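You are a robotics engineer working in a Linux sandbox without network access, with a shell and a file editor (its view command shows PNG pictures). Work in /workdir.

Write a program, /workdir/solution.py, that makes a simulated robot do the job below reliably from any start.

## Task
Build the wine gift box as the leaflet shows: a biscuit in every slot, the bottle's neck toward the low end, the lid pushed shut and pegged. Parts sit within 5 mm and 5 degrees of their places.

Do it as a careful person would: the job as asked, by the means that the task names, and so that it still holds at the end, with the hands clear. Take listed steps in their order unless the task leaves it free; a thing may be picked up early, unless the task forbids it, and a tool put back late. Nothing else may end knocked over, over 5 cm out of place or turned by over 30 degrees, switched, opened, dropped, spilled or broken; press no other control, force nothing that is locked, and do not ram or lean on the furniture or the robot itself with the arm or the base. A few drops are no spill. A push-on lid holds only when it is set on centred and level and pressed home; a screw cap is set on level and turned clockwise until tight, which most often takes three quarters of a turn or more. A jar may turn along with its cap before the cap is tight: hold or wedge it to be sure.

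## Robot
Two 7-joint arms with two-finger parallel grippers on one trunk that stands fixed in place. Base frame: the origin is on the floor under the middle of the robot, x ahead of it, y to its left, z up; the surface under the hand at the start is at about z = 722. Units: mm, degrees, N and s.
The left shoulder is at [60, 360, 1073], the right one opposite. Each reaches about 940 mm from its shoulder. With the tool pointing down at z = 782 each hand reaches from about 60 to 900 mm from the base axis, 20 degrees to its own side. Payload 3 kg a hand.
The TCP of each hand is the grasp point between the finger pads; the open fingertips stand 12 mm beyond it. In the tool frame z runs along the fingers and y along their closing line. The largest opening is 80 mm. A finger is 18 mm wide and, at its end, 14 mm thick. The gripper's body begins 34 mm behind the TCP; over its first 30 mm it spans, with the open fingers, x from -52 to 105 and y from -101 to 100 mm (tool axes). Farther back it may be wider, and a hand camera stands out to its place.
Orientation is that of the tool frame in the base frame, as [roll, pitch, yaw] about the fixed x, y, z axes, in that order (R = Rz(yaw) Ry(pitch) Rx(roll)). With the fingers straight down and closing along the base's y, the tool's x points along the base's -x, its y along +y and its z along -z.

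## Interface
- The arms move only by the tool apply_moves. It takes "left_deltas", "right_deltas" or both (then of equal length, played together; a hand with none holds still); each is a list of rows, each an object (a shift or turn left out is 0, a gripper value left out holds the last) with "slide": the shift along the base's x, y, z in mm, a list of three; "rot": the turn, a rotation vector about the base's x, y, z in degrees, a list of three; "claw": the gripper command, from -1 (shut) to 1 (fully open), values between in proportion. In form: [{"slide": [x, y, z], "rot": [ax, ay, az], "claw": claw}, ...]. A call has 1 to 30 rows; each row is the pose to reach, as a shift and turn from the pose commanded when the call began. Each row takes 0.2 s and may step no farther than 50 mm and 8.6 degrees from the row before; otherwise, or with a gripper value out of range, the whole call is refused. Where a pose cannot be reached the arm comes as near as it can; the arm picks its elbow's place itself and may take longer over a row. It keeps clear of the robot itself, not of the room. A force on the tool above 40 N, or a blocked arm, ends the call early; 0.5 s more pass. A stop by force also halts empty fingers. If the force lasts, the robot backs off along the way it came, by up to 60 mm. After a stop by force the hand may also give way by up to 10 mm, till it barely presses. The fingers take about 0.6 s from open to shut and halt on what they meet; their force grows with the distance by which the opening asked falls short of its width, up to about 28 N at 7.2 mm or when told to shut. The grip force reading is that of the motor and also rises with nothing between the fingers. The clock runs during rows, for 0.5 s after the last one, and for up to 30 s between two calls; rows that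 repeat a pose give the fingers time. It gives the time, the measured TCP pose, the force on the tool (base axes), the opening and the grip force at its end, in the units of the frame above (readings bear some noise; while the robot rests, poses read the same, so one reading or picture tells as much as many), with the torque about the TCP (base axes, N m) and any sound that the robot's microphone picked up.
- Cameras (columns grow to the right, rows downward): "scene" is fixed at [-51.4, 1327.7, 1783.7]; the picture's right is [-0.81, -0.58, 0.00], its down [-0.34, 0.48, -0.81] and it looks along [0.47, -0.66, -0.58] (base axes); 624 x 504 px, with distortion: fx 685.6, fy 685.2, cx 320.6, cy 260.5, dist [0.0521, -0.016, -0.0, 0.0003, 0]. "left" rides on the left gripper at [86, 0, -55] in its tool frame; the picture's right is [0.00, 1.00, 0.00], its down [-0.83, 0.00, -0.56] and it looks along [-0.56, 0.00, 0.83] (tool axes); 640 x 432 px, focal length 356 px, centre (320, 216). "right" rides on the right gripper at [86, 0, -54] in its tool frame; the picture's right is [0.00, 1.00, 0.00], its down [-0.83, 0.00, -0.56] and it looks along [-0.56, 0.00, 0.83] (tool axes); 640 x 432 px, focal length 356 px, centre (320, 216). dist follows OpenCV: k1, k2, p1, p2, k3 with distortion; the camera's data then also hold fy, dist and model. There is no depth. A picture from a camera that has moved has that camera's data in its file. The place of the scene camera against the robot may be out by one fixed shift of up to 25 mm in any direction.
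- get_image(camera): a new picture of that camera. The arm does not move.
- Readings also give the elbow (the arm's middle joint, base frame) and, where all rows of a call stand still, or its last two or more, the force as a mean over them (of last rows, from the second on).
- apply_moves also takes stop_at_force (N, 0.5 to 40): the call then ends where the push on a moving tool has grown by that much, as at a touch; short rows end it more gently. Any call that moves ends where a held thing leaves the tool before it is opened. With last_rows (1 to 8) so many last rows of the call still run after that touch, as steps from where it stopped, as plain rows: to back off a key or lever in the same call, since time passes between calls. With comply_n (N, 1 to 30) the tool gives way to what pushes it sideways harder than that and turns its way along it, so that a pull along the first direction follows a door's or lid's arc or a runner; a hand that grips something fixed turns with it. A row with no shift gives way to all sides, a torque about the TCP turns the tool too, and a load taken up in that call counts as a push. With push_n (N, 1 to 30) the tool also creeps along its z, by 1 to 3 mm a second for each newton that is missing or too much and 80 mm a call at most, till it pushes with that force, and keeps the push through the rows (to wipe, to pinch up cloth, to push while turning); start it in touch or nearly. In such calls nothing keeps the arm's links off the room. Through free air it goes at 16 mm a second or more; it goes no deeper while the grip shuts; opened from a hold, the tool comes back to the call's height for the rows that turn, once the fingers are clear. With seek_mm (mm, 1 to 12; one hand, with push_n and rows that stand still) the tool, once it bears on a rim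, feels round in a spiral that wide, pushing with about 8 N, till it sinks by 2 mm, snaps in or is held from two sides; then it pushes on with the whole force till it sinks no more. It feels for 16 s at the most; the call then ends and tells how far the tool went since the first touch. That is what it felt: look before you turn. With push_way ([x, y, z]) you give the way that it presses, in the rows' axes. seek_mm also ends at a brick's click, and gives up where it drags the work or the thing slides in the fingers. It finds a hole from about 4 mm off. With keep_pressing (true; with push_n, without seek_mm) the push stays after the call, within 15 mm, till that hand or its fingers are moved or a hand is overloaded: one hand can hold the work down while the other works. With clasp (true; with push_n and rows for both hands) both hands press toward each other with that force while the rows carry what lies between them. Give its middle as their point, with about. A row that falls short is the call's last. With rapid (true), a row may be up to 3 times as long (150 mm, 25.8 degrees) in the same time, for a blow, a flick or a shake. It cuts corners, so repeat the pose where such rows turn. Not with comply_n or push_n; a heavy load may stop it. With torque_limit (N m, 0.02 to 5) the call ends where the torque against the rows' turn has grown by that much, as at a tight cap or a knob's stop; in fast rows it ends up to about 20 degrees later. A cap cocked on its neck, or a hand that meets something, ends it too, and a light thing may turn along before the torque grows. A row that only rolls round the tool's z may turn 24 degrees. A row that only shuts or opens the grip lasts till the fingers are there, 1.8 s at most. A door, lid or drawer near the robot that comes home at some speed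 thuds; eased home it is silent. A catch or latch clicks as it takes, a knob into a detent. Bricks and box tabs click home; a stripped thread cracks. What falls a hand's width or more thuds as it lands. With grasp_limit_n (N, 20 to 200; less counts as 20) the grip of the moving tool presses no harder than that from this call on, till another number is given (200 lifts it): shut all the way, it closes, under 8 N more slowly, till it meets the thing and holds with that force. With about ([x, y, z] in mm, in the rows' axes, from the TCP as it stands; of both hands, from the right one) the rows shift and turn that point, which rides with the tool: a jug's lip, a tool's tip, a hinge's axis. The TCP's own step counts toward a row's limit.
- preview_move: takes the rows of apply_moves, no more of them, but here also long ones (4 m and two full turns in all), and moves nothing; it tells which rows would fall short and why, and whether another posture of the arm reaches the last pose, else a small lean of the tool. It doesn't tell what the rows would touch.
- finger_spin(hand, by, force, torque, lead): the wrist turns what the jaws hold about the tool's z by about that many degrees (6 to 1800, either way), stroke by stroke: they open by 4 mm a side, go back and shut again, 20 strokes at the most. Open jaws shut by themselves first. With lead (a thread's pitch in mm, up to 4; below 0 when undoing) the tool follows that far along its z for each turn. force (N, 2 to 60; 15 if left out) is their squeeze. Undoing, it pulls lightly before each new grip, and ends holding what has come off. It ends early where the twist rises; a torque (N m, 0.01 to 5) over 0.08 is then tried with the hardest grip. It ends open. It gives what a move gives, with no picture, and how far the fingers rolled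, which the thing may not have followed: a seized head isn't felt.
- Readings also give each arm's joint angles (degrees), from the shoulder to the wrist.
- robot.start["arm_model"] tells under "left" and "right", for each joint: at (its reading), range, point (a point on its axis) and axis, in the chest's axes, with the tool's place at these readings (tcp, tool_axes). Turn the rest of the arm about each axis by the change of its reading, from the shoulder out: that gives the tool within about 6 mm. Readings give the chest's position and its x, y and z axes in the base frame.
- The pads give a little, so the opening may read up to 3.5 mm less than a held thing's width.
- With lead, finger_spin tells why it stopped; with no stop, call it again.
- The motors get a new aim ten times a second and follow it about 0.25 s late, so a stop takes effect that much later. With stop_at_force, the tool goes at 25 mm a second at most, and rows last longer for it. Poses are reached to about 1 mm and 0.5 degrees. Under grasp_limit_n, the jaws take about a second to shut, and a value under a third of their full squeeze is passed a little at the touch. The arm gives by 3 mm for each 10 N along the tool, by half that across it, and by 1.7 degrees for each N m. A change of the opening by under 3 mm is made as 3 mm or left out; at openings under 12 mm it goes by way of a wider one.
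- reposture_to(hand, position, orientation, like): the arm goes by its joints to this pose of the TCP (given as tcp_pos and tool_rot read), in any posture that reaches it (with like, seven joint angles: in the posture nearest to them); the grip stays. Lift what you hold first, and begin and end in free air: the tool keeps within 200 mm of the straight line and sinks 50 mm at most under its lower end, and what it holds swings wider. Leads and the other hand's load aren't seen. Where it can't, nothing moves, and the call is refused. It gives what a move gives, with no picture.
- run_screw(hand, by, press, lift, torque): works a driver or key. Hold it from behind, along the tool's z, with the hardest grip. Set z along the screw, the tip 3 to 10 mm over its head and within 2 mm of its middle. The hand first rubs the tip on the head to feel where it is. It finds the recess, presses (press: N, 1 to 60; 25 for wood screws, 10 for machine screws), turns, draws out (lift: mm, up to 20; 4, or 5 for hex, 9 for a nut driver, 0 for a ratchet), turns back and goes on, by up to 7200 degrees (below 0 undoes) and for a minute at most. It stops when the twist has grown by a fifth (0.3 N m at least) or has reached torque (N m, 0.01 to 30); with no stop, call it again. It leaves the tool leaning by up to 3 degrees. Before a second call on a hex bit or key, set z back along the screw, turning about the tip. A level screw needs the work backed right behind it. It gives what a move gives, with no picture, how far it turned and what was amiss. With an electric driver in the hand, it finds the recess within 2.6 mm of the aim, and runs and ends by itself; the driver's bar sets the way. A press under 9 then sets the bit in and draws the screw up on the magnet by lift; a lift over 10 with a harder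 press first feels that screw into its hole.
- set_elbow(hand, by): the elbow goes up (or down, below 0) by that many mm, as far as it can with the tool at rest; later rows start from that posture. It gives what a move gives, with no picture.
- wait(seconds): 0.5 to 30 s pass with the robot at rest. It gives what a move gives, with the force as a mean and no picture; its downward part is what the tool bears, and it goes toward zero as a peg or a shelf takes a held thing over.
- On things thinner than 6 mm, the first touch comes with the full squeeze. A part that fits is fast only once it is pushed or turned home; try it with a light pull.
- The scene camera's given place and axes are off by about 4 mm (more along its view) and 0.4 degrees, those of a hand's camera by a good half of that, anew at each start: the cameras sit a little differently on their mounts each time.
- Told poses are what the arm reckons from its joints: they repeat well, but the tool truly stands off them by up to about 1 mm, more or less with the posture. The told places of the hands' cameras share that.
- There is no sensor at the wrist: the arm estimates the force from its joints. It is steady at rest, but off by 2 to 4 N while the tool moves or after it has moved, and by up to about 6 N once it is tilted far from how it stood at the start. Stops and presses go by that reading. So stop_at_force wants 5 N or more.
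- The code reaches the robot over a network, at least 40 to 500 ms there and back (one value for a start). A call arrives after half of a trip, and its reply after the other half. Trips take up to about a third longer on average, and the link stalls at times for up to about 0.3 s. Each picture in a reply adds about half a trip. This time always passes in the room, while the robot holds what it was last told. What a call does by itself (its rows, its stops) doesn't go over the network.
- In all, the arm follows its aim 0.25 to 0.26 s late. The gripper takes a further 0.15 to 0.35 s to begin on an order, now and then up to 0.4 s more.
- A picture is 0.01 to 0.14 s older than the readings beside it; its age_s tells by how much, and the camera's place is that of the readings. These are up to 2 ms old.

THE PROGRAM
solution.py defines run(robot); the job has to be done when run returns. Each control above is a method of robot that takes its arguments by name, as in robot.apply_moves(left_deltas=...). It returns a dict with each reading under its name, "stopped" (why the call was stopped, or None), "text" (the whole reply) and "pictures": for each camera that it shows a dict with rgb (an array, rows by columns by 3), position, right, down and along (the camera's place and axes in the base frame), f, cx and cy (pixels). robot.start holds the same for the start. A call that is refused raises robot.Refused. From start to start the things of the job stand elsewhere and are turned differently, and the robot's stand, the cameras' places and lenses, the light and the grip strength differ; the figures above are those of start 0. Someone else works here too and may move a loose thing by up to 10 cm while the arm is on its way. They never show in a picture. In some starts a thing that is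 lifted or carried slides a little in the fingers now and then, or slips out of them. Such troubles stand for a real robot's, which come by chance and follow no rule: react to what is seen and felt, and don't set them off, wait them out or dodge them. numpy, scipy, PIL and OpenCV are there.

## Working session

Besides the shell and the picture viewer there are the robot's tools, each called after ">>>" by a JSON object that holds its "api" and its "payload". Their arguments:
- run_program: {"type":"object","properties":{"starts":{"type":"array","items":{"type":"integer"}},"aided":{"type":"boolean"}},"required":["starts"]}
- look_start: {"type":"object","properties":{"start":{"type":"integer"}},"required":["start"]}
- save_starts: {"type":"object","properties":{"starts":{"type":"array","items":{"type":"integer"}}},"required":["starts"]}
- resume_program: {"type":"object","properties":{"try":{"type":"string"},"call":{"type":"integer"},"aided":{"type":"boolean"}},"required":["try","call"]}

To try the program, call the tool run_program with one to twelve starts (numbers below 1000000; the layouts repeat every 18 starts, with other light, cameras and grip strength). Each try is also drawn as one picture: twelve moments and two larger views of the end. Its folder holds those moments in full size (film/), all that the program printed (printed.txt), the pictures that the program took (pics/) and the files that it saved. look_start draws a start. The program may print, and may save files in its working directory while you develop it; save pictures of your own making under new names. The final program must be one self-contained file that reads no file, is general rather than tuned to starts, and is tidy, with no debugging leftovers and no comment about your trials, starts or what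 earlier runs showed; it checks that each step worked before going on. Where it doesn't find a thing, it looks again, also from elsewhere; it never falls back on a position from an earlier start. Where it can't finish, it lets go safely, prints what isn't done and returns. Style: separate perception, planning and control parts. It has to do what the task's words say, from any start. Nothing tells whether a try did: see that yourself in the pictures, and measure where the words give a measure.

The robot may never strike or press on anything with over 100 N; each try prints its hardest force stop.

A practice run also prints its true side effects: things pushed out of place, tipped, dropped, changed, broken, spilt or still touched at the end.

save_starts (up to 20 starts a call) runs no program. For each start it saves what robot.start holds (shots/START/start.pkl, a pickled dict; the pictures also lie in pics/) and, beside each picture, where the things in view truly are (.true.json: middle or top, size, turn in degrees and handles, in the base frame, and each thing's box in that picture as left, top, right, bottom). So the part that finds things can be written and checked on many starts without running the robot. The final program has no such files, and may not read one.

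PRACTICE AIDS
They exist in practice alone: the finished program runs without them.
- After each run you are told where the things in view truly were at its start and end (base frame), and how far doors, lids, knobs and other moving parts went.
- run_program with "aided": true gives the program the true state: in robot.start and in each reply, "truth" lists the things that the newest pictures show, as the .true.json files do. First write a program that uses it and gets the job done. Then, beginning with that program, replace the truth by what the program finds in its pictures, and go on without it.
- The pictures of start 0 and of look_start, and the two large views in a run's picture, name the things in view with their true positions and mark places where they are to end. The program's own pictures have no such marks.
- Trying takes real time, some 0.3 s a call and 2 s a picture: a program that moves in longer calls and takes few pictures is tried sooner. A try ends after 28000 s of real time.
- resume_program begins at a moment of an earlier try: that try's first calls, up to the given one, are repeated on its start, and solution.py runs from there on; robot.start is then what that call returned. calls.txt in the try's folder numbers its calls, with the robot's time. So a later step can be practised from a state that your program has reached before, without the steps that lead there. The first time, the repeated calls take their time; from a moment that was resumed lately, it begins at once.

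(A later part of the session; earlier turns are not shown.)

```bash
cd /workdir; python3 -c "
import json,pickle
ref=None
for i in range(18):
    d={}
    for c in ['scene','left','right']:
        for t in json.load(open(f'shots/{i}/pics/000_{c}.true.json'))['things']:
            d[(t['name'],tuple(t['centre']),t['yaw'])]=t
    if ref is None: ref=set(d)
    s=pickle.load(open(f'shots/{i}/start.pkl','rb'))
    print(i,[k for k in d if k not in ref], s['left_tool_rot'],s['right_tool_rot'],s['left_joint angles'],s['right_joint angles'])
    for c in ['left','right','scene']:
        p=s['pictures'][c]; print('     ',c,p['position'],p['along'],p['f'],p['cx'],p['cy'],p['rgb'].shape,p.get('dist'))
"
python3 -c "
from PIL import Image
im=Image.open('/workdir/shots/16/pics/000_scene.png').crop((0,0,290,300)).resize((1450,1500),Image.LANCZOS); im.save('/tmp/l.png')"
```

```text
0 [] [180.0, 0.0, -180.0] [180.0, 0.0, 180.0] [-8.3, -6.7, 0.7, 141.8, 0.1, 45.0, -7.6] [29.7, 23.5, 4.2, 96.9, -2.0, 59.6, 34.6]
      left [ 431.6  420.1 1030.9] [ 5.597e-01  8.000e-04 -8.286e-01] 356.5 320.0 216.0 (432, 640, 3) None
      right [ 528.     4.6 1054.8] [ 5.605e-01  8.000e-04 -8.282e-01] 356.5 320.0 216.0 (432, 640, 3) None
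      scene [ -51.4 1327.7 1783.7] [ 0.4706 -0.661  -0.5844] 685.6 320.6 260.5 (504, 624, 3) [ 0.0521 -0.016  -0.      0.0003  0.    ]
1 [('red lid peg', (569.0, 295.0, 750.0), 144.0)] [180.0, 0.0, 179.9] [-180.0, 0.1, -180.0] [-12.0, -24.3, 2.1, 154.5, 1.1, 49.8, -10.8] [32.6, -1.3, 4.6, 123.4, 0.1, 57.9, 37.2]
      left [ 348.4  424.  1057.9] [ 5.614e-01 -8.000e-04 -8.276e-01] 356.5 320.0 216.0 (432, 640, 3) None
      right [ 398.1  -36.7 1104.6] [ 5.624e-01  7.000e-04 -8.269e-01] 356.5 320.0 216.0 (432, 640, 3) None
      scene [ 416.3  627.4 1597.3] [ 0.3304 -0.4128 -0.8488] 543.3 320.6 260.5 (504, 624, 3) [ 0.0521 -0.016  -0.      0.0003  0.    ]
2 [('red lid peg', (883.0, 151.0, 750.0), 0.0)] [179.9, 0.0, 180.0] [-179.9, -0.1, 180.0] [-6.2, -31.6, 2.9, 156.0, 1.8, 55.6, -4.7] [30.7, -3.1, 4.3, 128.4, 0.3, 54.8, 34.8]
      left [ 330.   381.6 1084. ] [ 0.5629  0.0021 -0.8265] 356.5 320.0 216.0 (432, 640, 3) None
      right [ 394.7  -65.2 1086.2] [ 5.617e-01  6.000e-04 -8.274e-01] 356.5 320.0 216.0 (432, 640, 3) None
      scene [ 494.3  687.7 1585.5] [ 0.2549 -0.4378 -0.8622] 585.3 320.6 260.5 (504, 624, 3) [ 0.0521 -0.016  -0.      0.0003  0.    ]
3 [('red lid peg', (566.0, 148.0, 750.0), -95.0)] [-180.0, 0.0, 180.0] [179.9, 0.1, 179.9] [-17.2, -20.8, 1.6, 148.0, 0.7, 52.8, -16.2] [28.3, 16.2, 5.0, 102.3, -1.5, 61.5, 33.9]
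      left [ 368.5  468.8 1077.9] [ 5.617e-01  1.000e-04 -8.274e-01] 356.5 320.0 216.0 (432, 640, 3) None
      right [ 505.2  -17.1 1091.5] [ 5.630e-01  5.000e-04 -8.264e-01] 356.5 320.0 216.0 (432, 640, 3) None
      scene [ 681.6  866.1 1436.7] [ 0.0121 -0.6866 -0.7269] 574.7 320.6 260.5 (504, 624, 3) [ 0.0521 -0.016  -0.      0.0003  0.    ]
4 [('red lid peg', (561.0, 213.0, 738.0), -6.0)] [-180.0, 0.0, -179.9] [179.9, 0.0, -180.0] [-7.4, -18.0, 2.3, 150.5, 1.0, 47.5, -5.8] [36.6, -11.4, 5.7, 134.5, 1.5, 56.8, 41.4]
      left [ 381.9  396.6 1047.9] [ 5.625e-01  5.000e-04 -8.269e-01] 356.5 320.0 216.0 (432, 640, 3) None
      right [ 322.3  -39.6 1106.2] [ 0.5618  0.0013 -0.8272] 356.5 320.0 216.0 (432, 640, 3) None
      scene [ 663.1 -787.4 1616.6] [ 0.0654  0.7698 -0.635 ] 685.6 320.6 260.5 (504, 624, 3) [ 0.0521 -0.016  -0.      0.0003  0.    ]
5 [('red lid peg', (594.0, 239.0, 750.0), -139.0), ('plywood offcut', (102.0, 850.0, 749.0), 3.0)] [-179.9, 0.0, -179.9] [-180.0, 0.0, 180.0] [-63.8, -16.0, 1.2, 148.2, 0.5, 47.8, -62.9] [31.2, 14.7, 4.9, 108.6, -1.5, 56.8, 36.7]
      left [ 168.4  732.5 1050.1] [ 0.5634 -0.     -0.8262] 356.5 320.0 216.0 (432, 640, 3) None
      right [ 4.7240e+02 -9.0000e-01  1.0642e+03] [ 5.635e-01  4.000e-04 -8.261e-01] 356.5 320.0 216.0 (432, 640, 3) None
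      scene [ 154.   794.4 1662.4] [ 0.4952 -0.4903 -0.7172] 685.6 320.6 260.5 (504, 624, 3) [ 0.0521 -0.016  -0.      0.0003  0.    ]
6 [('red lid peg', (619.0, 156.0, 750.0), -57.0)] [179.9, 0.0, 179.9] [-180.0, 0.0, -180.0] [-3.8, -16.0, -1.0, 135.9, -0.4, 60.1, -4.7] [31.5, 2.7, 5.5, 127.9, -0.4, 49.5, 37.3]
      left [ 427.4  398.2 1127.3] [ 5.629e-01 -2.000e-04 -8.266e-01] 356.5 320.0 216.0 (432, 640, 3) None
      right [ 397.9  -39.9 1045.7] [ 0.5634 -0.0015 -0.8262] 356.5 320.0 216.0 (432, 640, 3) None
      scene [ 460.6  897.3 1353.5] [ 0.2735 -0.7339 -0.6217] 565.1 320.6 260.5 (504, 624, 3) [ 0.0521 -0.016  -0.      0.0003  0.    ]
7 [('red lid peg', (560.0, 193.0, 738.0), -136.0)] [-180.0, 0.0, -179.9] [-180.0, 0.0, -180.0] [-8.0, -32.0, 0.1, 148.1, 0.0, 63.9, -7.7] [31.6, 7.6, 4.8, 113.4, -0.7, 59.0, 36.6]
      left [ 343.1  411.8 1137.8] [ 0.5642  0.0019 -0.8256] 356.5 320.0 216.0 (432, 640, 3) None
      right [ 444.9  -16.4 1096.3] [ 5.639e-01  4.000e-04 -8.258e-01] 356.5 320.0 216.0 (432, 640, 3) None
      scene [ 416.4  861.3 1866.7] [ 0.2405 -0.4792 -0.8441] 685.6 320.6 260.5 (504, 624, 3) [ 0.0521 -0.016  -0.      0.0003  0.    ]
8 [('red lid peg', (567.0, 125.0, 750.0), -17.0)] [180.0, 0.0, -179.9] [179.9, 0.0, 179.9] [-20.4, -16.6, 1.6, 139.9, 0.6, 56.7, -19.1] [32.1, 0.6, 4.7, 126.8, 0.0, 52.6, 36.9]
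      left [ 395.4  501.1 1105.2] [ 0.5626 -0.0011 -0.8267] 356.5 320.0 216.0 (432, 640, 3) None
      right [ 397.7  -42.3 1068.6] [ 0.563  -0.0014 -0.8265] 356.5 320.0 216.0 (432, 640, 3) None
      scene [ 534.   711.5 1564.4] [ 0.2245 -0.5016 -0.8354] 520.9 320.6 260.5 (504, 624, 3) [ 0.0521 -0.016  -0.      0.0003  0.    ]
9 [('red lid peg', (625.0, 122.0, 750.0), 6.0)] [-180.0, 0.0, -180.0] [179.9, 0.0, -179.9] [-3.9, -17.0, -0.6, 136.6, -0.2, 60.5, -4.4] [31.5, -14.5, 9.5, 134.4, 2.8, 59.9, 39.3]
      left [ 422.6  394.7 1129.4] [ 0.5618  0.0016 -0.8273] 356.5 320.0 216.0 (432, 640, 3) None
      right [ 321.3  -52.5 1126.1] [ 0.5622  0.0031 -0.8269] 356.5 320.0 216.0 (432, 640, 3) None
      scene [ 497.4  988.8 1791.3] [ 0.1899 -0.5673 -0.8013] 685.6 320.6 260.5 (504, 624, 3) [ 0.0521 -0.016  -0.      0.0003  0.    ]
10 [('red lid peg', (575.0, 131.0, 750.0), -133.0)] [180.0, 0.0, 180.0] [-180.0, 0.0, 180.0] [-14.5, -24.9, 2.5, 147.6, 1.3, 57.3, -12.8] [30.7, 3.3, 6.0, 129.2, -0.5, 47.5, 37.0]
      left [ 363.6  442.7 1103.8] [ 0.562   0.0011 -0.8271] 356.5 320.0 216.0 (432, 640, 3) None
      right [ 397.2  -45.9 1032.5] [ 0.5625  0.0009 -0.8269] 356.5 320.0 216.0 (432, 640, 3) None
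      scene [ 429.7  945.6 1819.5] [ 0.2324 -0.539  -0.8096] 685.6 320.6 260.5 (504, 624, 3) [ 0.0521 -0.016  -0.      0.0003  0.    ]
11 [('red lid peg', (571.0, 189.0, 750.0), 152.0)] [-180.0, 0.0, -180.0] [-179.9, -0.1, 180.0] [-15.0, -32.4, 1.8, 160.6, 1.2, 51.8, -14.2] [33.0, 7.4, 5.1, 112.1, -0.7, 60.7, 38.4]
      left [ 305.5  439.2 1059. ] [ 5.615e-01 -8.000e-04 -8.275e-01] 356.5 320.0 216.0 (432, 640, 3) None
      right [ 436.5   -1.3 1107. ] [ 0.5616 -0.0015 -0.8275] 356.5 320.0 216.0 (432, 640, 3) None
      scene [ 444.4  848.1 1422.9] [ 0.3275 -0.6438 -0.6916] 566.9 320.6 260.5 (504, 624, 3) [ 0.0521 -0.016  -0.      0.0003  0.    ]
12 [('red lid peg', (595.0, 289.0, 750.0), -47.0)] [180.0, 0.0, 180.0] [-180.0, 0.0, -180.0] [-15.8, -25.8, 2.7, 144.0, 1.3, 61.7, -14.0] [32.6, 14.5, 4.8, 108.2, -1.5, 57.4, 38.1]
      left [ 365.1  449.1 1132. ] [ 5.627e-01  4.000e-04 -8.267e-01] 356.5 320.0 216.0 (432, 640, 3) None
      right [ 465.4   10.6 1068.9] [ 5.632e-01 -2.000e-04 -8.263e-01] 356.5 320.0 216.0 (432, 640, 3) None
      scene [ 528.   755.1 1529.2] [ 0.2267 -0.5398 -0.8107] 550.9 320.6 260.5 (504, 624, 3) [ 0.0521 -0.016  -0.      0.0003  0.    ]
13 [('red lid peg', (610.0, 72.0, 750.0), -28.0)] [180.0, 0.0, -180.0] [180.0, 0.0, 179.9] [-18.1, -8.7, 0.7, 144.1, 0.1, 44.6, -17.5] [30.3, 6.9, 4.6, 112.9, -0.6, 60.3, 35.3]
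      left [ 402.6  494.  1030.1] [ 5.622e-01  2.000e-04 -8.270e-01] 356.5 320.0 216.0 (432, 640, 3) None
      right [ 453.1  -27.8 1105.8] [ 0.562  -0.0011 -0.8271] 356.5 320.0 216.0 (432, 640, 3) None
      scene [ 605.7 -425.  1514. ] [ 0.179   0.6204 -0.7636] 461.5 320.6 260.5 (504, 624, 3) [ 0.0521 -0.016  -0.      0.0003  0.    ]
14 [('red lid peg', (596.0, 241.0, 750.0), 77.0)] [180.0, 0.0, -180.0] [-180.0, 0.0, -180.0] [-9.2, -36.4, 0.0, 153.0, 0.0, 63.4, -9.2] [36.2, -12.2, 5.7, 135.2, 1.4, 56.9, 41.0]
      left [ 315.9  416.4 1126. ] [ 0.5631  0.0009 -0.8264] 356.5 320.0 216.0 (432, 640, 3) None
      right [ 322.5  -45.9 1106.4] [ 5.627e-01  5.000e-04 -8.266e-01] 356.5 320.0 216.0 (432, 640, 3) None
      scene [ 505.1  640.3 1611.5] [ 0.211  -0.4116 -0.8866] 576.6 320.6 260.5 (504, 624, 3) [ 0.0521 -0.016  -0.      0.0003  0.    ]
15 [('red lid peg', (619.0, 262.0, 750.0), 11.0), ('plywood offcut', (102.0, 850.0, 749.0), 3.0)] [-180.0, 0.1, -179.9] [180.0, 0.0, -180.0] [-62.3, -21.8, -0.3, 142.2, 0.0, 59.5, -62.6] [32.3, 14.5, 4.8, 101.5, -1.4, 64.1, 37.5]
      left [ 166.7  732.1 1121.3] [ 0.5634 -0.0013 -0.8262] 356.5 320.0 216.0 (432, 640, 3) None
      right [ 478.6   15.3 1112.9] [ 0.5618 -0.001  -0.8273] 356.5 320.0 216.0 (432, 640, 3) None
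      scene [ -26.4  931.3 1948.4] [ 0.4814 -0.4595 -0.7464] 685.6 320.6 260.5 (504, 624, 3) [ 0.0521 -0.016  -0.      0.0003  0.    ]
16 [('red lid peg', (591.0, 281.0, 750.0), -87.0)] [-179.9, 0.0, 180.0] [180.0, 0.0, 180.0] [-9.8, -9.0, 1.2, 140.5, 0.3, 48.5, -8.8] [32.5, 16.1, 4.7, 104.2, -1.5, 59.7, 37.8]
      left [ 432.3  429.8 1052.6] [ 5.632e-01  1.000e-04 -8.263e-01] 356.5 320.0 216.0 (432, 640, 3) None
      right [ 476.4   16.  1079.4] [ 0.5639  0.0013 -0.8258] 356.5 320.0 216.0 (432, 640, 3) None
      scene [ 488.   753.7 1518.7] [ 0.2546 -0.533  -0.8069] 557.6 320.6 260.5 (504, 624, 3) [ 0.0521 -0.016  -0.      0.0003  0.    ]
17 [('red lid peg', (681.0, 347.0, 750.0), 170.0)] [-179.9, 0.0, -179.7] [-180.0, 0.0, 180.0] [-12.6, -33.4, 2.2, 161.3, 1.6, 52.1, -11.4] [31.6, 14.9, 5.0, 112.2, -1.6, 53.0, 37.4]
      left [ 304.7  420.6 1058.1] [ 5.624e-01  5.000e-04 -8.269e-01] 356.5 320.0 216.0 (432, 640, 3) None
      right [ 462.1   -1.9 1039.9] [ 0.562  -0.0013 -0.8272] 356.5 320.0 216.0 (432, 640, 3) None
      scene [ 324.7  678.9 1525.9] [ 0.4277 -0.4656 -0.7748] 575.7 320.6 260.5 (504, 624, 3) [ 0.0521 -0.016  -0.      0.0003  0.    ]
```

View /tmp/l.png

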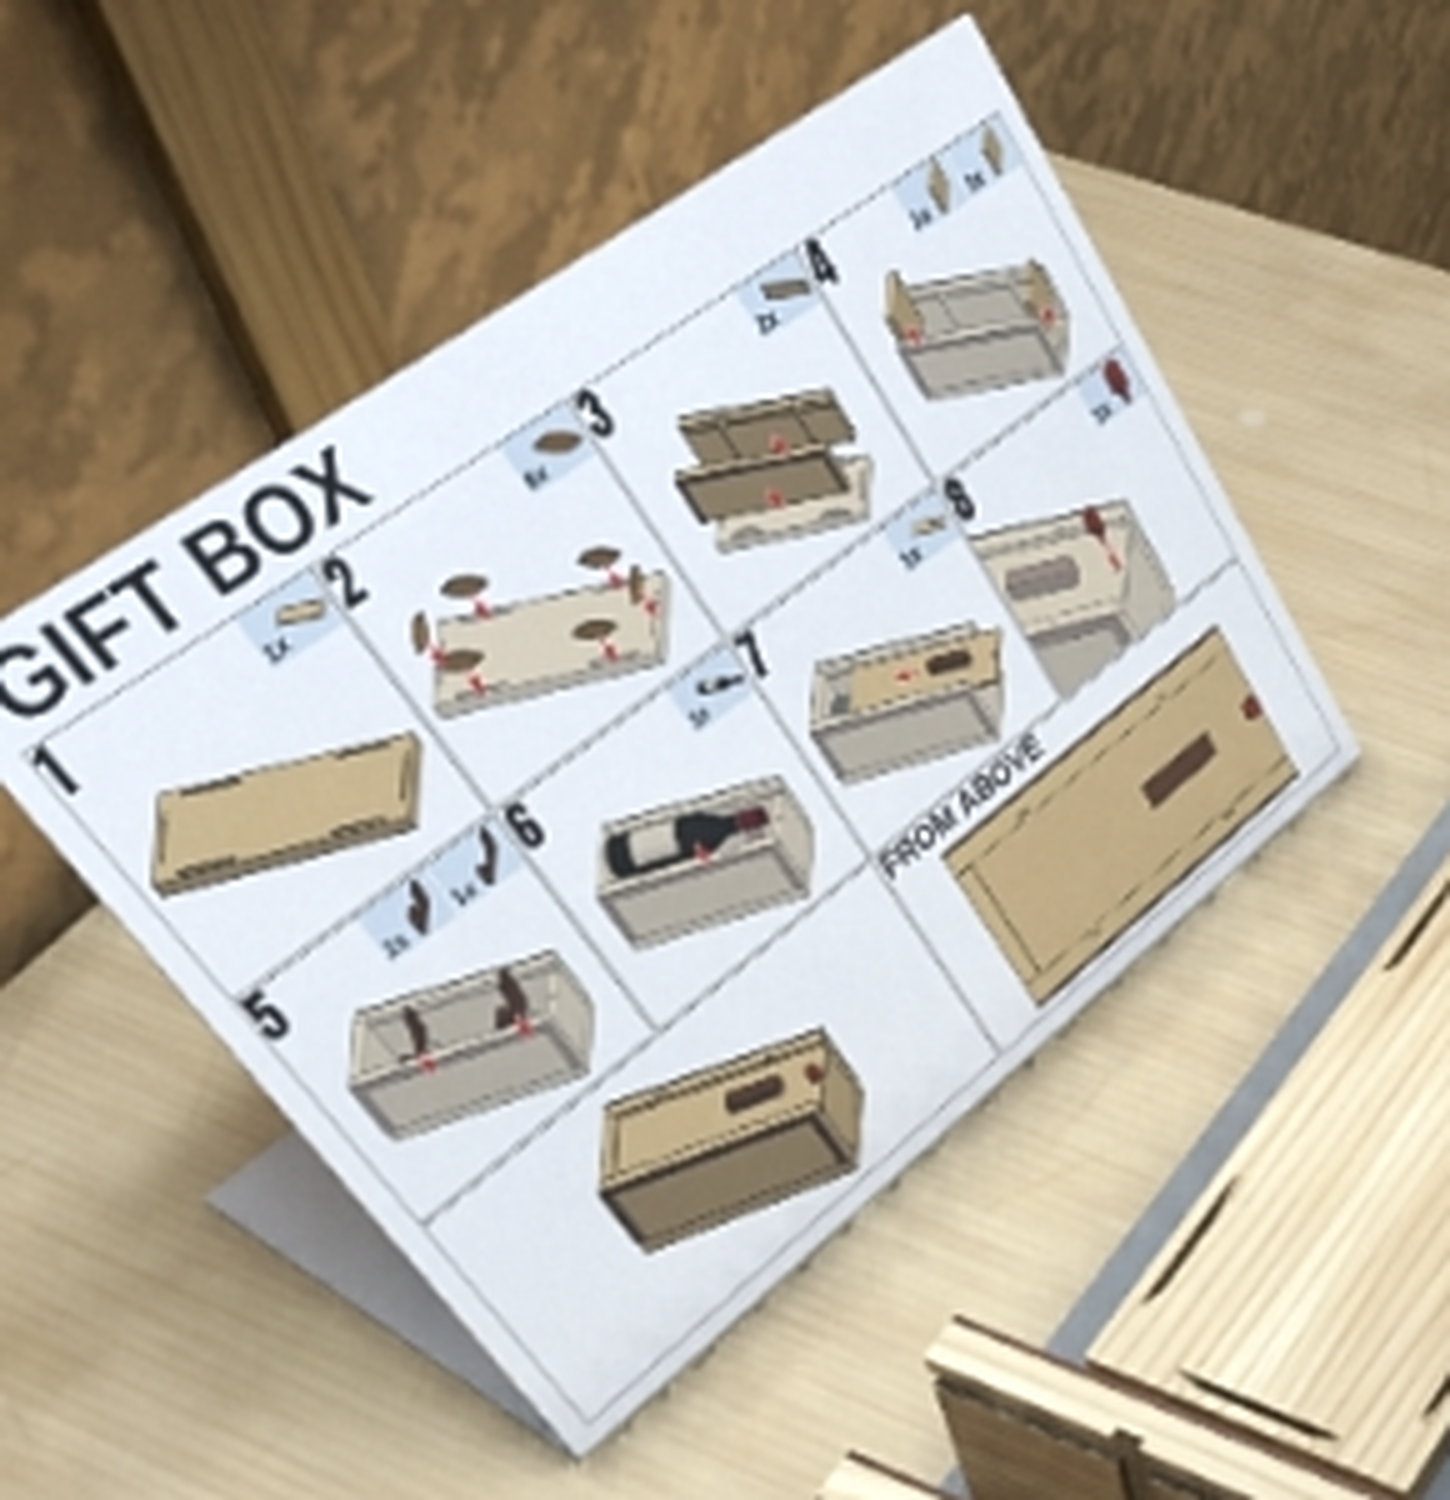

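>>> {"api": "look_start", "payload": {"start": 3}}

```text
time: 0.0
left_tcp_pos: [453.4, 469.5, 1023.8]
left_tool_rot: [-180.0, 0.0, 180.0]
left_wrist_force: [0.0, 0.0, 0.0]
left_torque: [0.0, 0.0, 0.0]
left_finger_gap: 80.0
left_finger_force: 0.1
left_joint angles: [-17.2, -20.8, 1.6, 148.0, 0.7, 52.8, -16.2]
left_elbow: [27.1, 347.0, 1397.9]
right_tcp_pos: [591.4, -17.6, 1037.0]
right_tool_rot: [179.9, 0.1, 179.9]
right_wrist_force: [0.0, 0.0, 0.0]
right_torque: [0.0, 0.0, 0.0]
right_finger_gap: 80.0
right_finger_force: 0.1
right_joint angles: [28.3, 16.2, 5.0, 102.3, -1.5, 61.5, 33.9]
right_elbow: [203.9, -275.1, 1354.1]
chest position: [0.0, 0.0, 1072.9]
chest axes: [[1.0, 0.0, 0.0], [0.0, 1.0, 0.0], [0.0, 0.0, 1.0]]
pictures: runs/002_start3/pics/000_scene.png, runs/002_start3/pics/000_right.png, runs/002_start3/pics/000_left.png
```

View /workdir/runs/002_start3/pics/000_scene.png

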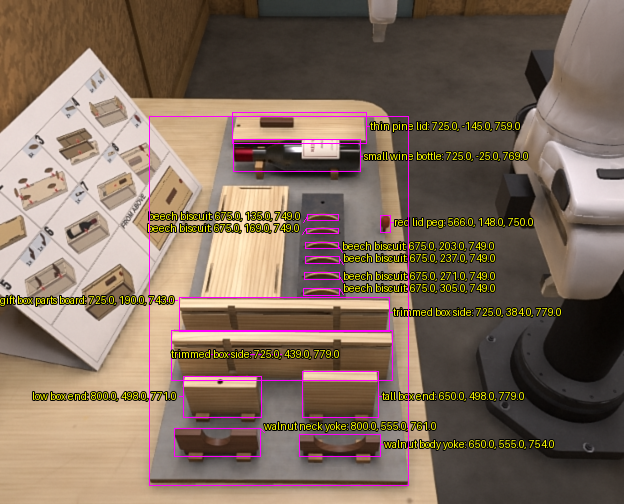

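```bash
cd /workdir; ls -R runs; python3 -c "
from PIL import Image
Image.open('shots/3/pics/000_scene.png').crop((130,100,430,500)).resize((1200,1600),Image.LANCZOS).save('/tmp/a.png')
Image.open('shots/4/pics/000_scene.png').crop((210,140,450,490)).resize((1080,1575),Image.LANCZOS).save('/tmp/b.png')"
```

```text
runs:
002_start3

runs/002_start3:
pics

runs/002_start3/pics:
000_left.json
000_left.png
000_right.json
000_right.png
000_scene.json
000_scene.png
```

View /tmp/a.png

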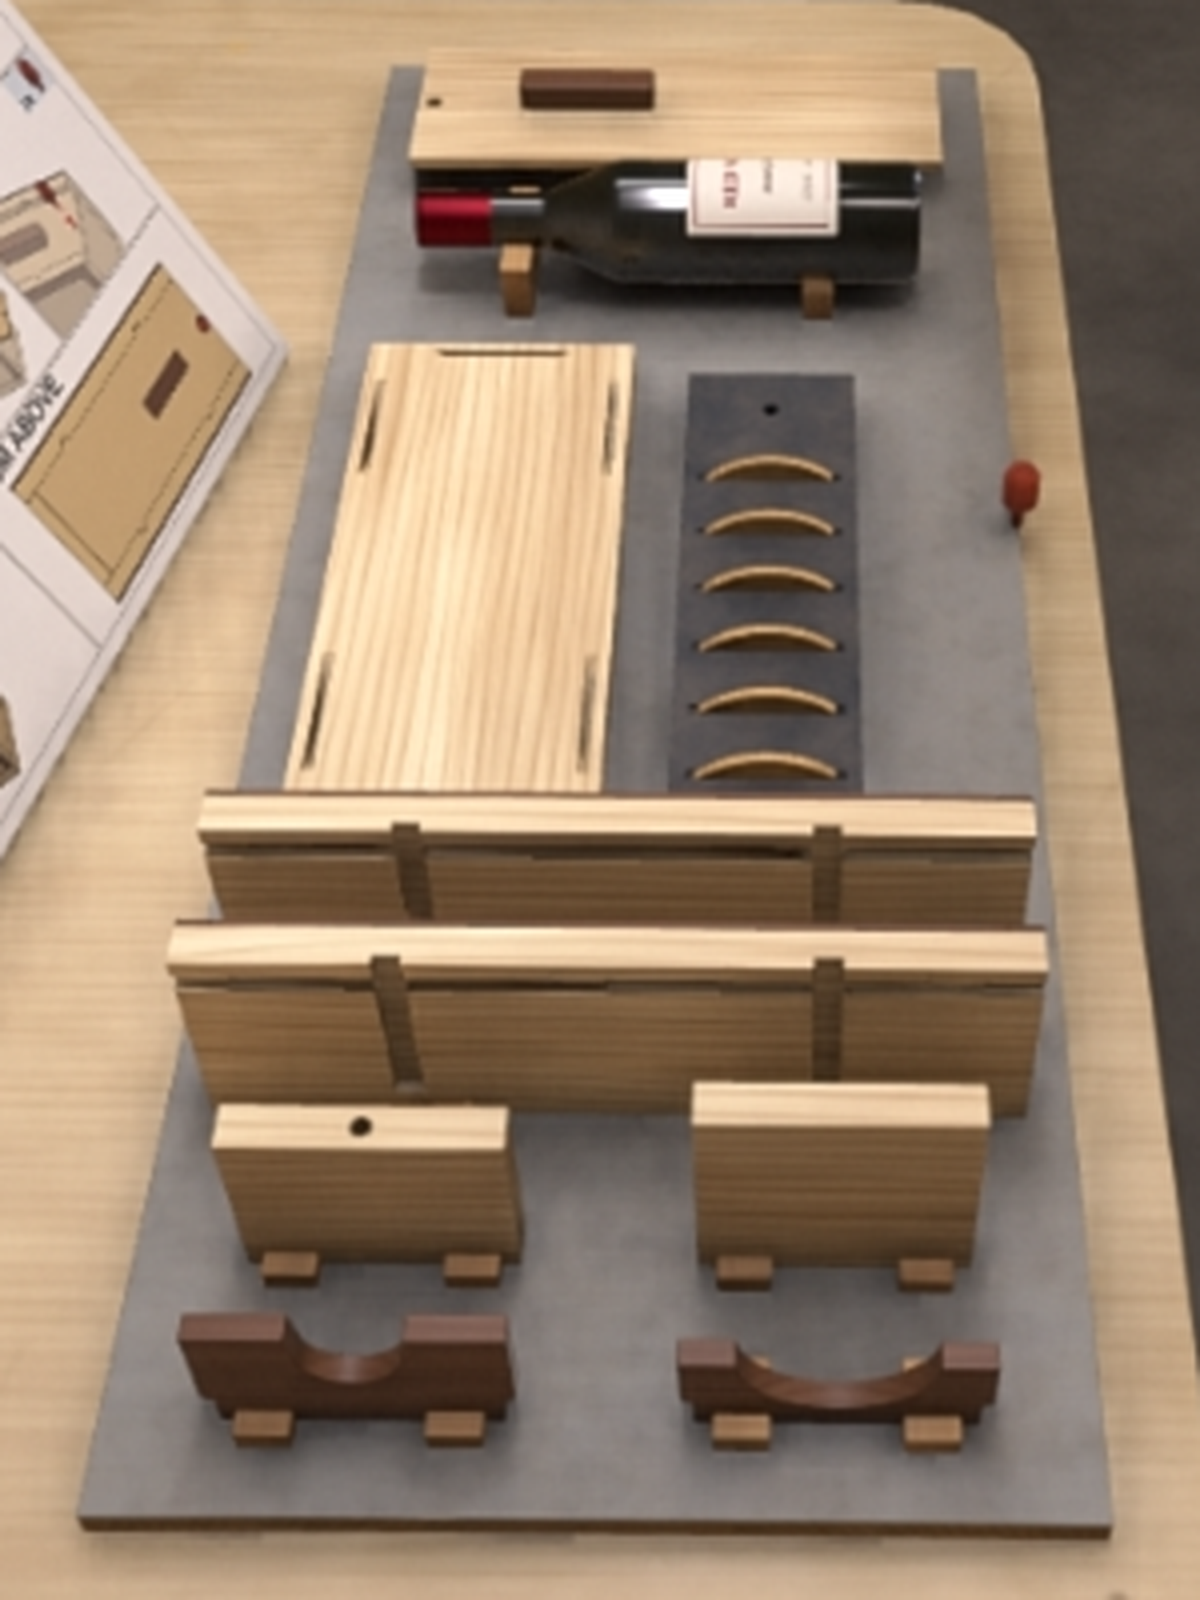

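View /tmp/b.png

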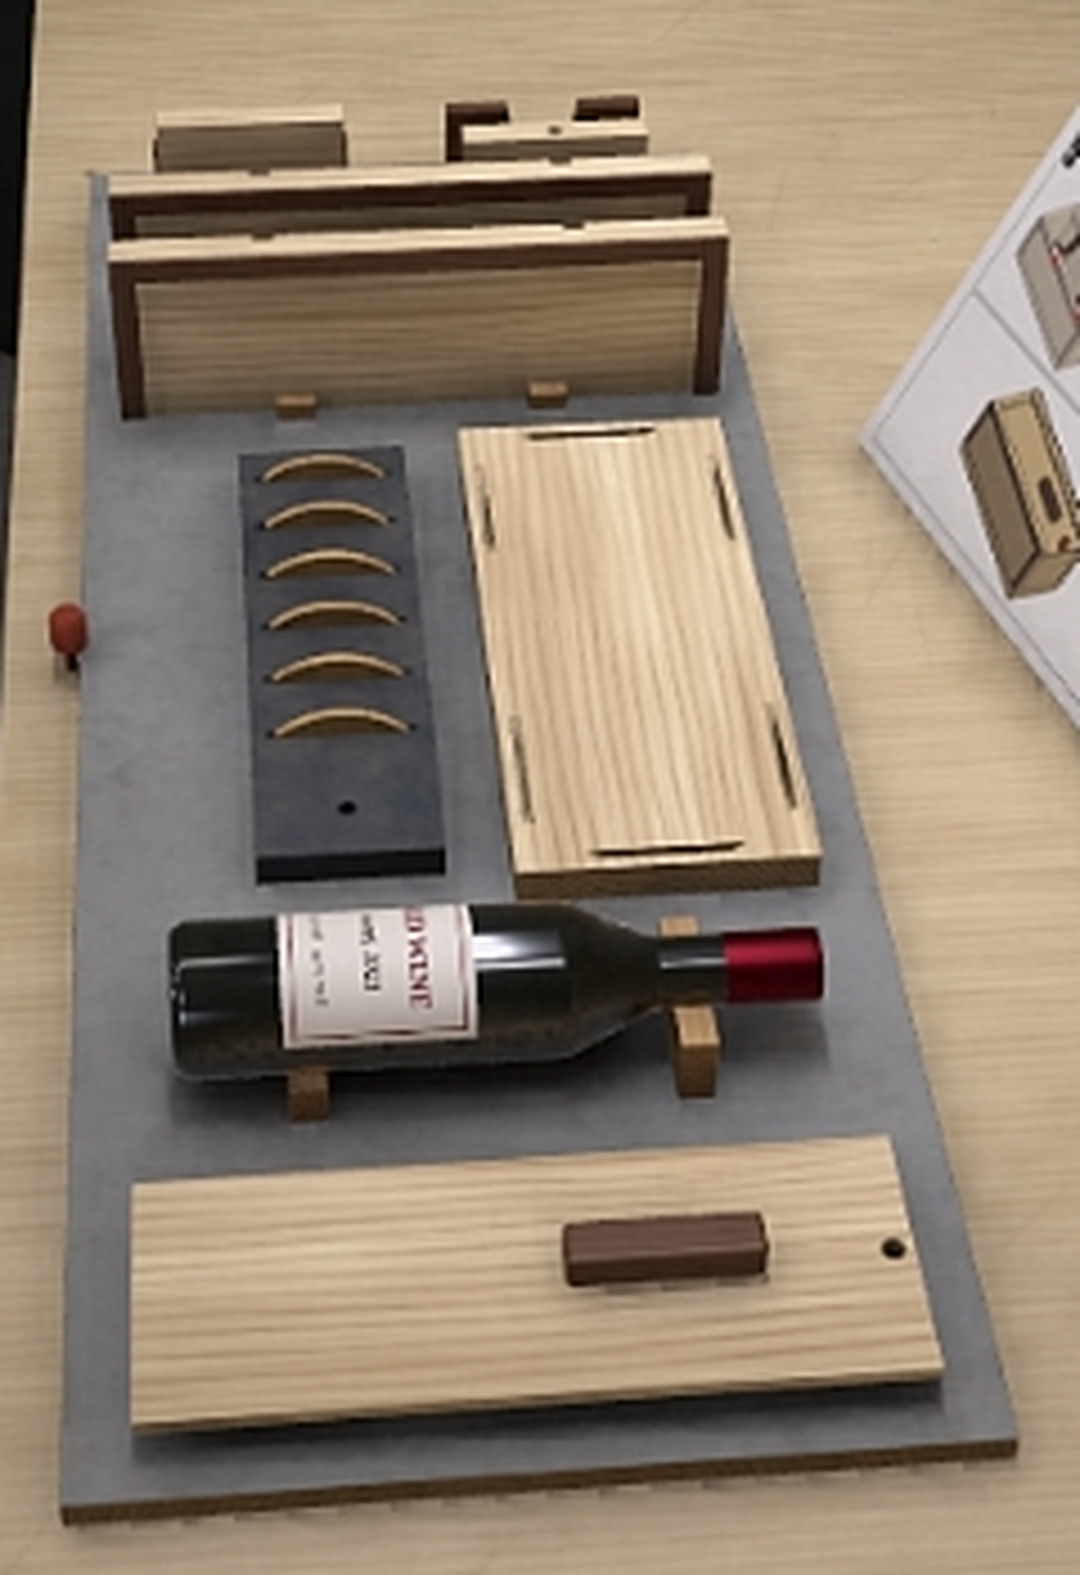

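```bash
mkdir -p /workdir/dev; cd /workdir; cat > dev/lib0.py <<'EOF'
import numpy as np, pickle, json
from scipy.spatial.transform import Rotation as Rot
def rpy(r): return Rot.from_euler('xyz', r, degrees=True).as_matrix()
def rv(v): return Rot.from_rotvec(np.asarray(v,float), degrees=True).as_matrix()
def tovec(R): return Rot.from_matrix(R).as_rotvec(degrees=True)
DOWN=np.diag([-1.,1,-1])
def tool(yaw=0,tilt=0):
    return rv([0,0,yaw])@rv([0,tilt,0])@DOWN
class Arm:
    def __init__(s,robot,name):
        s.r=robot; s.n=name; s.last=robot.start; s.sync()
    def sync(s):
        s.p=np.array(s.last[s.n+'_tcp_pos'],float); s.R=rpy(s.last[s.n+'_tool_rot'])
    def rows(s,p,R,step=45,ang=8,claw=None):
        d=np.asarray(p,float)-s.p; w=tovec(R@s.R.T)
        n=max(1,int(np.ceil(max(np.linalg.norm(d)/step,np.linalg.norm(w)/ang))))
        rows=[{'slide':list(d*k/n),'rot':list(w*k/n)} for k in range(1,n+1)]
        if claw is not None:
            for r in rows: r['claw']=claw
        return rows
    def go(s,p,R=None,step=45,ang=8,claw=None,**kw):
        R=s.R if R is None else R
        rows=s.rows(p,R,step,ang,claw)
        while len(rows)>30:
            r=rows[27]; s.go(s.p+r['slide'],rv(r['rot'])@s.R,step,ang,claw); rows=s.rows(p,R,step,ang,claw)
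        s.last=s.r.apply_moves(**{s.n+'_deltas':rows},**kw)
        s.p=np.array(p,float); s.R=R
        err=np.array(s.last[s.n+'_tcp_pos'])-s.p
        print(s.n,'go',np.round(p,1),'err',np.round(err,1),np.round(tovec(rpy(s.last[s.n+'_tool_rot'])@R.T),1),'F',s.last[s.n+'_wrist_force'],'q',s.last[s.n+'_joint angles'],s.last['stopped'])
        if s.last['stopped']: s.sync()
        return s.last
EOF
cat dev/lib0.py > solution.py; cat >> solution.py <<'EOF'
def run(robot):
    print(robot.start.keys()); print(robot.start.get('truth'))
    L=Arm(robot,'left'); Rr=Arm(robot,'right')
    shots=[]
    def shot(a):
        r=robot.get_image(camera=a.n); shots.append(r); return r
    r=Rr.go([480,-250,1000],tool()); print(r.keys()); print(r['text'])
    L.go([640,200,1000],tool(0,-10)); r=shot(L); print(r.keys(), r['text']); print(r.get('truth'))
    L.go([760,200,1000],tool(0,-25)); shot(L)
    L.go([760,100,1000],tool(0,-25)); shot(L)
    L.go([760,300,1000],tool(0,-25)); shot(L)
    L.go([720,200,1000],tool(0,34)); shot(L)
    L.go([740,200,900],tool(0,10)); shot(L)
    L.go([740,100,820],tool(0,0)); shot(L)
    L.go([660,100,810],tool(0,0)); shot(L)
    L.go([660,200,810],tool(0,0)); shot(L)
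    L.go([740,230,820],tool(0,0)); shot(L)
    L.go([740,230,900],tool(0,0))
    for p,yaw in [([850,110,760],90),([850,290,760],90),([850,110,760],-90),([795,55,760],0),([850,200,820],90),([800,555,790],0)]:
        d=np.array(p)-L.p; w=tovec(tool(yaw)@L.R.T)
        print(p,yaw,robot.preview_move(left_deltas=[{'slide':list(d),'rot':list(w)}])['text'])
    L.go([700,450,900],tool(0,0)); shot(L)
    L.go([620,530,880],tool(0,0)); shot(L)
    L.go([760,530,880],tool(0,0)); shot(L)
    L.go([700,560,900],tool(-90,-20)); shot(L)
    L.go([760,560,900],tool(-90,-20)); shot(L)
    L.go([650,560,900],tool(-90,-20)); shot(L)
    L.go([700,400,950],tool(0,0))
    L.go([700,250,900],tool(90,-20)); shot(L)
    L.go([600,450,1000],tool(0,0))
    Rr.go([700,-80,900],tool(0,0)); shot(Rr)
    Rr.go([760,-145,850],tool(0,0)); shot(Rr)
    shots.append(robot.get_image(camera='scene'))
    pickle.dump(shots,open('shots.pkl','wb'))
EOF
```

```text
(no output)
```

>>> {"api": "run_program", "payload": {"starts": [3], "aided": true}}

```text
start 3: the program ran to its end; ended at 57 s after 49 calls; force stops 0; side effects: none; picture: runs/003_start3/film.png
truly, at the start (base frame, mm): beech biscuit middle [675.0, 305.0, 749.0], turned 0.0 degrees; beech biscuit middle [675.0, 271.0, 749.0], turned 0.0 degrees; beech biscuit middle [675.0, 237.0, 749.0], turned 0.0 degrees; beech biscuit middle [675.0, 203.0, 749.0], turned 0.0 degrees; beech biscuit middle [675.0, 169.0, 749.0], turned 0.0 degrees; beech biscuit middle [675.0, 135.0, 749.0], turned 0.0 degrees; trimmed box side middle [725.0, 384.0, 779.0], turned 0.0 degrees; trimmed box side middle [725.0, 439.0, 779.0], turned 0.0 degrees; tall box end middle [650.0, 498.0, 779.0], turned 0.0 degrees; low box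 end middle [800.0, 498.0, 771.0], turned 0.0 degrees; walnut body yoke middle [650.0, 555.0, 754.0], turned 0.0 degrees; walnut neck yoke middle [800.0, 555.0, 761.0], turned 0.0 degrees; small wine bottle middle [725.0, -25.0, 769.0], turned 0.0 degrees; thin pine lid middle [725.0, -145.0, 759.0], turned 0.0 degrees; red lid peg middle [566.0, 148.0, 750.0], turned -95.0 degrees; gift box parts board middle [725.0, 190.0, 743.0], turned -90.0 degrees
truly, at the end (base frame, mm): beech biscuit middle [675.0, 305.0, 749.0], turned 0.0 degrees; beech biscuit middle [675.0, 271.0, 749.0], turned 0.0 degrees; beech biscuit middle [675.0, 237.0, 749.0], turned 0.0 degrees; beech biscuit middle [675.0, 203.0, 749.0], turned 0.0 degrees; beech biscuit middle [675.0, 169.0, 749.0], turned 0.0 degrees; beech biscuit middle [675.0, 135.0, 749.0], turned 0.0 degrees; trimmed box side middle [725.0, 384.0, 779.0], turned 0.0 degrees; trimmed box side middle [725.0, 439.0, 779.0], turned 0.0 degrees; tall box end middle [650.0, 498.0, 779.0], turned 0.0 degrees; low box end middle [800.0, 498.0, 771.0], turned 0.0 degrees; walnut body yoke middle [650.0, 555.0, 754.0], turned 0.0 degrees; walnut neck yoke middle [800.0, 555.0, 761.0], turned 0.0 degrees; small wine bottle middle [725.0, -25.0, 769.0], turned 0.0 degrees; thin pine lid middle [725.0, -145.0, 759.0], turned 0.0 degrees; slotted box bottom middle [800.0, 190.0, 743.0], turned -90.0 degrees; gift box parts board middle [725.0, 190.0, 743.0], turned -90.0 degrees
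.  -0.3] [-0.  -4.8 -0. ] F [0.1, 0.3, -1.8] q [-0.8, 34.9, 14.7, 113.6, -19.3, 29.1, 27.7] None
left go [740 230 820] err [3.2 7.8 0.2] [ 0.1 -4.5  0.1] F [0.0, -0.3, -0.1] q [-2.7, 43.5, 14.5, 95.6, -17.1, 38.7, 20.8] None
left go [740 230 900] err [ 2.9  7.6 -0.1] [ 0.2 -4.7  0.1] F [0.5, 0.5, -0.8] q [-5.3, 35.6, 18.0, 96.4, -15.9, 45.7, 20.0] None
[850, 110, 760] 90 left hand would fall short: row 1 (row 1: the arm is stretched; short by 40.0 mm and 16.0 degrees; no clear posture reaches the last pose from here)
[850, 290, 760] 90 every row is in reach
[850, 110, 760] -90 left hand would fall short: row 1 (row 1: the arm is stretched; short by 30.0 mm and 12.0 degrees; no clear posture reaches the last pose from here)
[795, 55, 760] 0 every row is in reach
[850, 200, 820] 90 left hand would fall short: row 1 (row 1: the arm is stretched; short by 5.0 mm and 2.0 degrees; no clear posture reaches the last pose from here; it does with the tool turned by [0.0, -30.0, -2.0] degrees about the base axes)
[800, 555, 790] 0 every row is in reach
left go [700 450 900] err [3.7 6.9 0. ] [ 0.  -4.7  0. ] F [0.1, 0.1, 0.4] q [-23.5, 28.4, 15.8, 108.0, -10.2, 40.2, -2.3] None
left go [620 530 880] err [ 3.7  6.9 -0.7] [ 0.  -4.8  0. ] F [-0.1, 0.5, -0.7] q [-32.5, 22.0, 14.7, 122.1, -7.4, 32.2, -12.9] None
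left go [760 530 880] err [3.1 8.1 0.4] [ 0.1 -4.5  0.1] F [-1.1, 0.6, -0.1] q [-25.8, 42.3, 14.1, 87.2, -11.3, 47.5, -8.1] None
left go [700 560 900] err [ 4.1  7.7 -0.8] [-4.4 -0.2 -0.1] F [1.3, 1.1, -0.6] q [-56.6, 48.3, 43.5, 87.5, -9.3, 63.4, -107.0] None
left go [760 560 900] err [ 3.5  8.6 -0.5] [-4.5 -0.   0.1] F [0.5, 1.4, -1.9] q [-46.4, 58.4, 40.3, 66.6, -11.0, 71.9, -105.3] None
left go [650 560 900] err [ 3.9  7.3 -0.1] [-4.4 -0.1  0.1] F [0.2, 0.3, -0.1] q [-63.3, 40.8, 45.2, 100.7, -6.2, 58.5, -109.7] None
left go [700 400 950] err [ 2.9  8.5 -0.4] [-0.2 -4.8 -0. ] F [0.6, 0.7, -1.4] q [-25.7, 23.7, 23.0, 108.4, -11.9, 45.5, 3.2] None
left go [700 250 900] err [ 3.3  9.7 -0.2] [ 4.4 -0.   0. ] F [0.8, 0.7, 0.3] q [20.2, 33.0, -6.9, 98.0, -23.7, 57.9, 118.5] None
left go [ 600  450 1000] err [3.4 7.6 0.1] [ 0.1 -4.6 -0.1] F [-2.2, -1.1, -2.1] q [-10.0, 3.4, -0.3, 126.7, 1.1, 45.4, -11.2] None
right go [700 -80 900] err [ 0.4  0.1 -0.8] [ 0.   0.2 -0.1] F [0.9, -0.6, -1.4] q [22.8, 37.2, 1.0, 90.3, -0.8, 52.7, 24.2] None
right go [ 760 -145  850] err [-0.3  0.3  0.5] [ 0.2 -0.  -0. ] F [0.5, 0.5, -0.3] q [16.9, 47.6, 0.2, 79.8, 0.0, 52.5, 17.1] None
```

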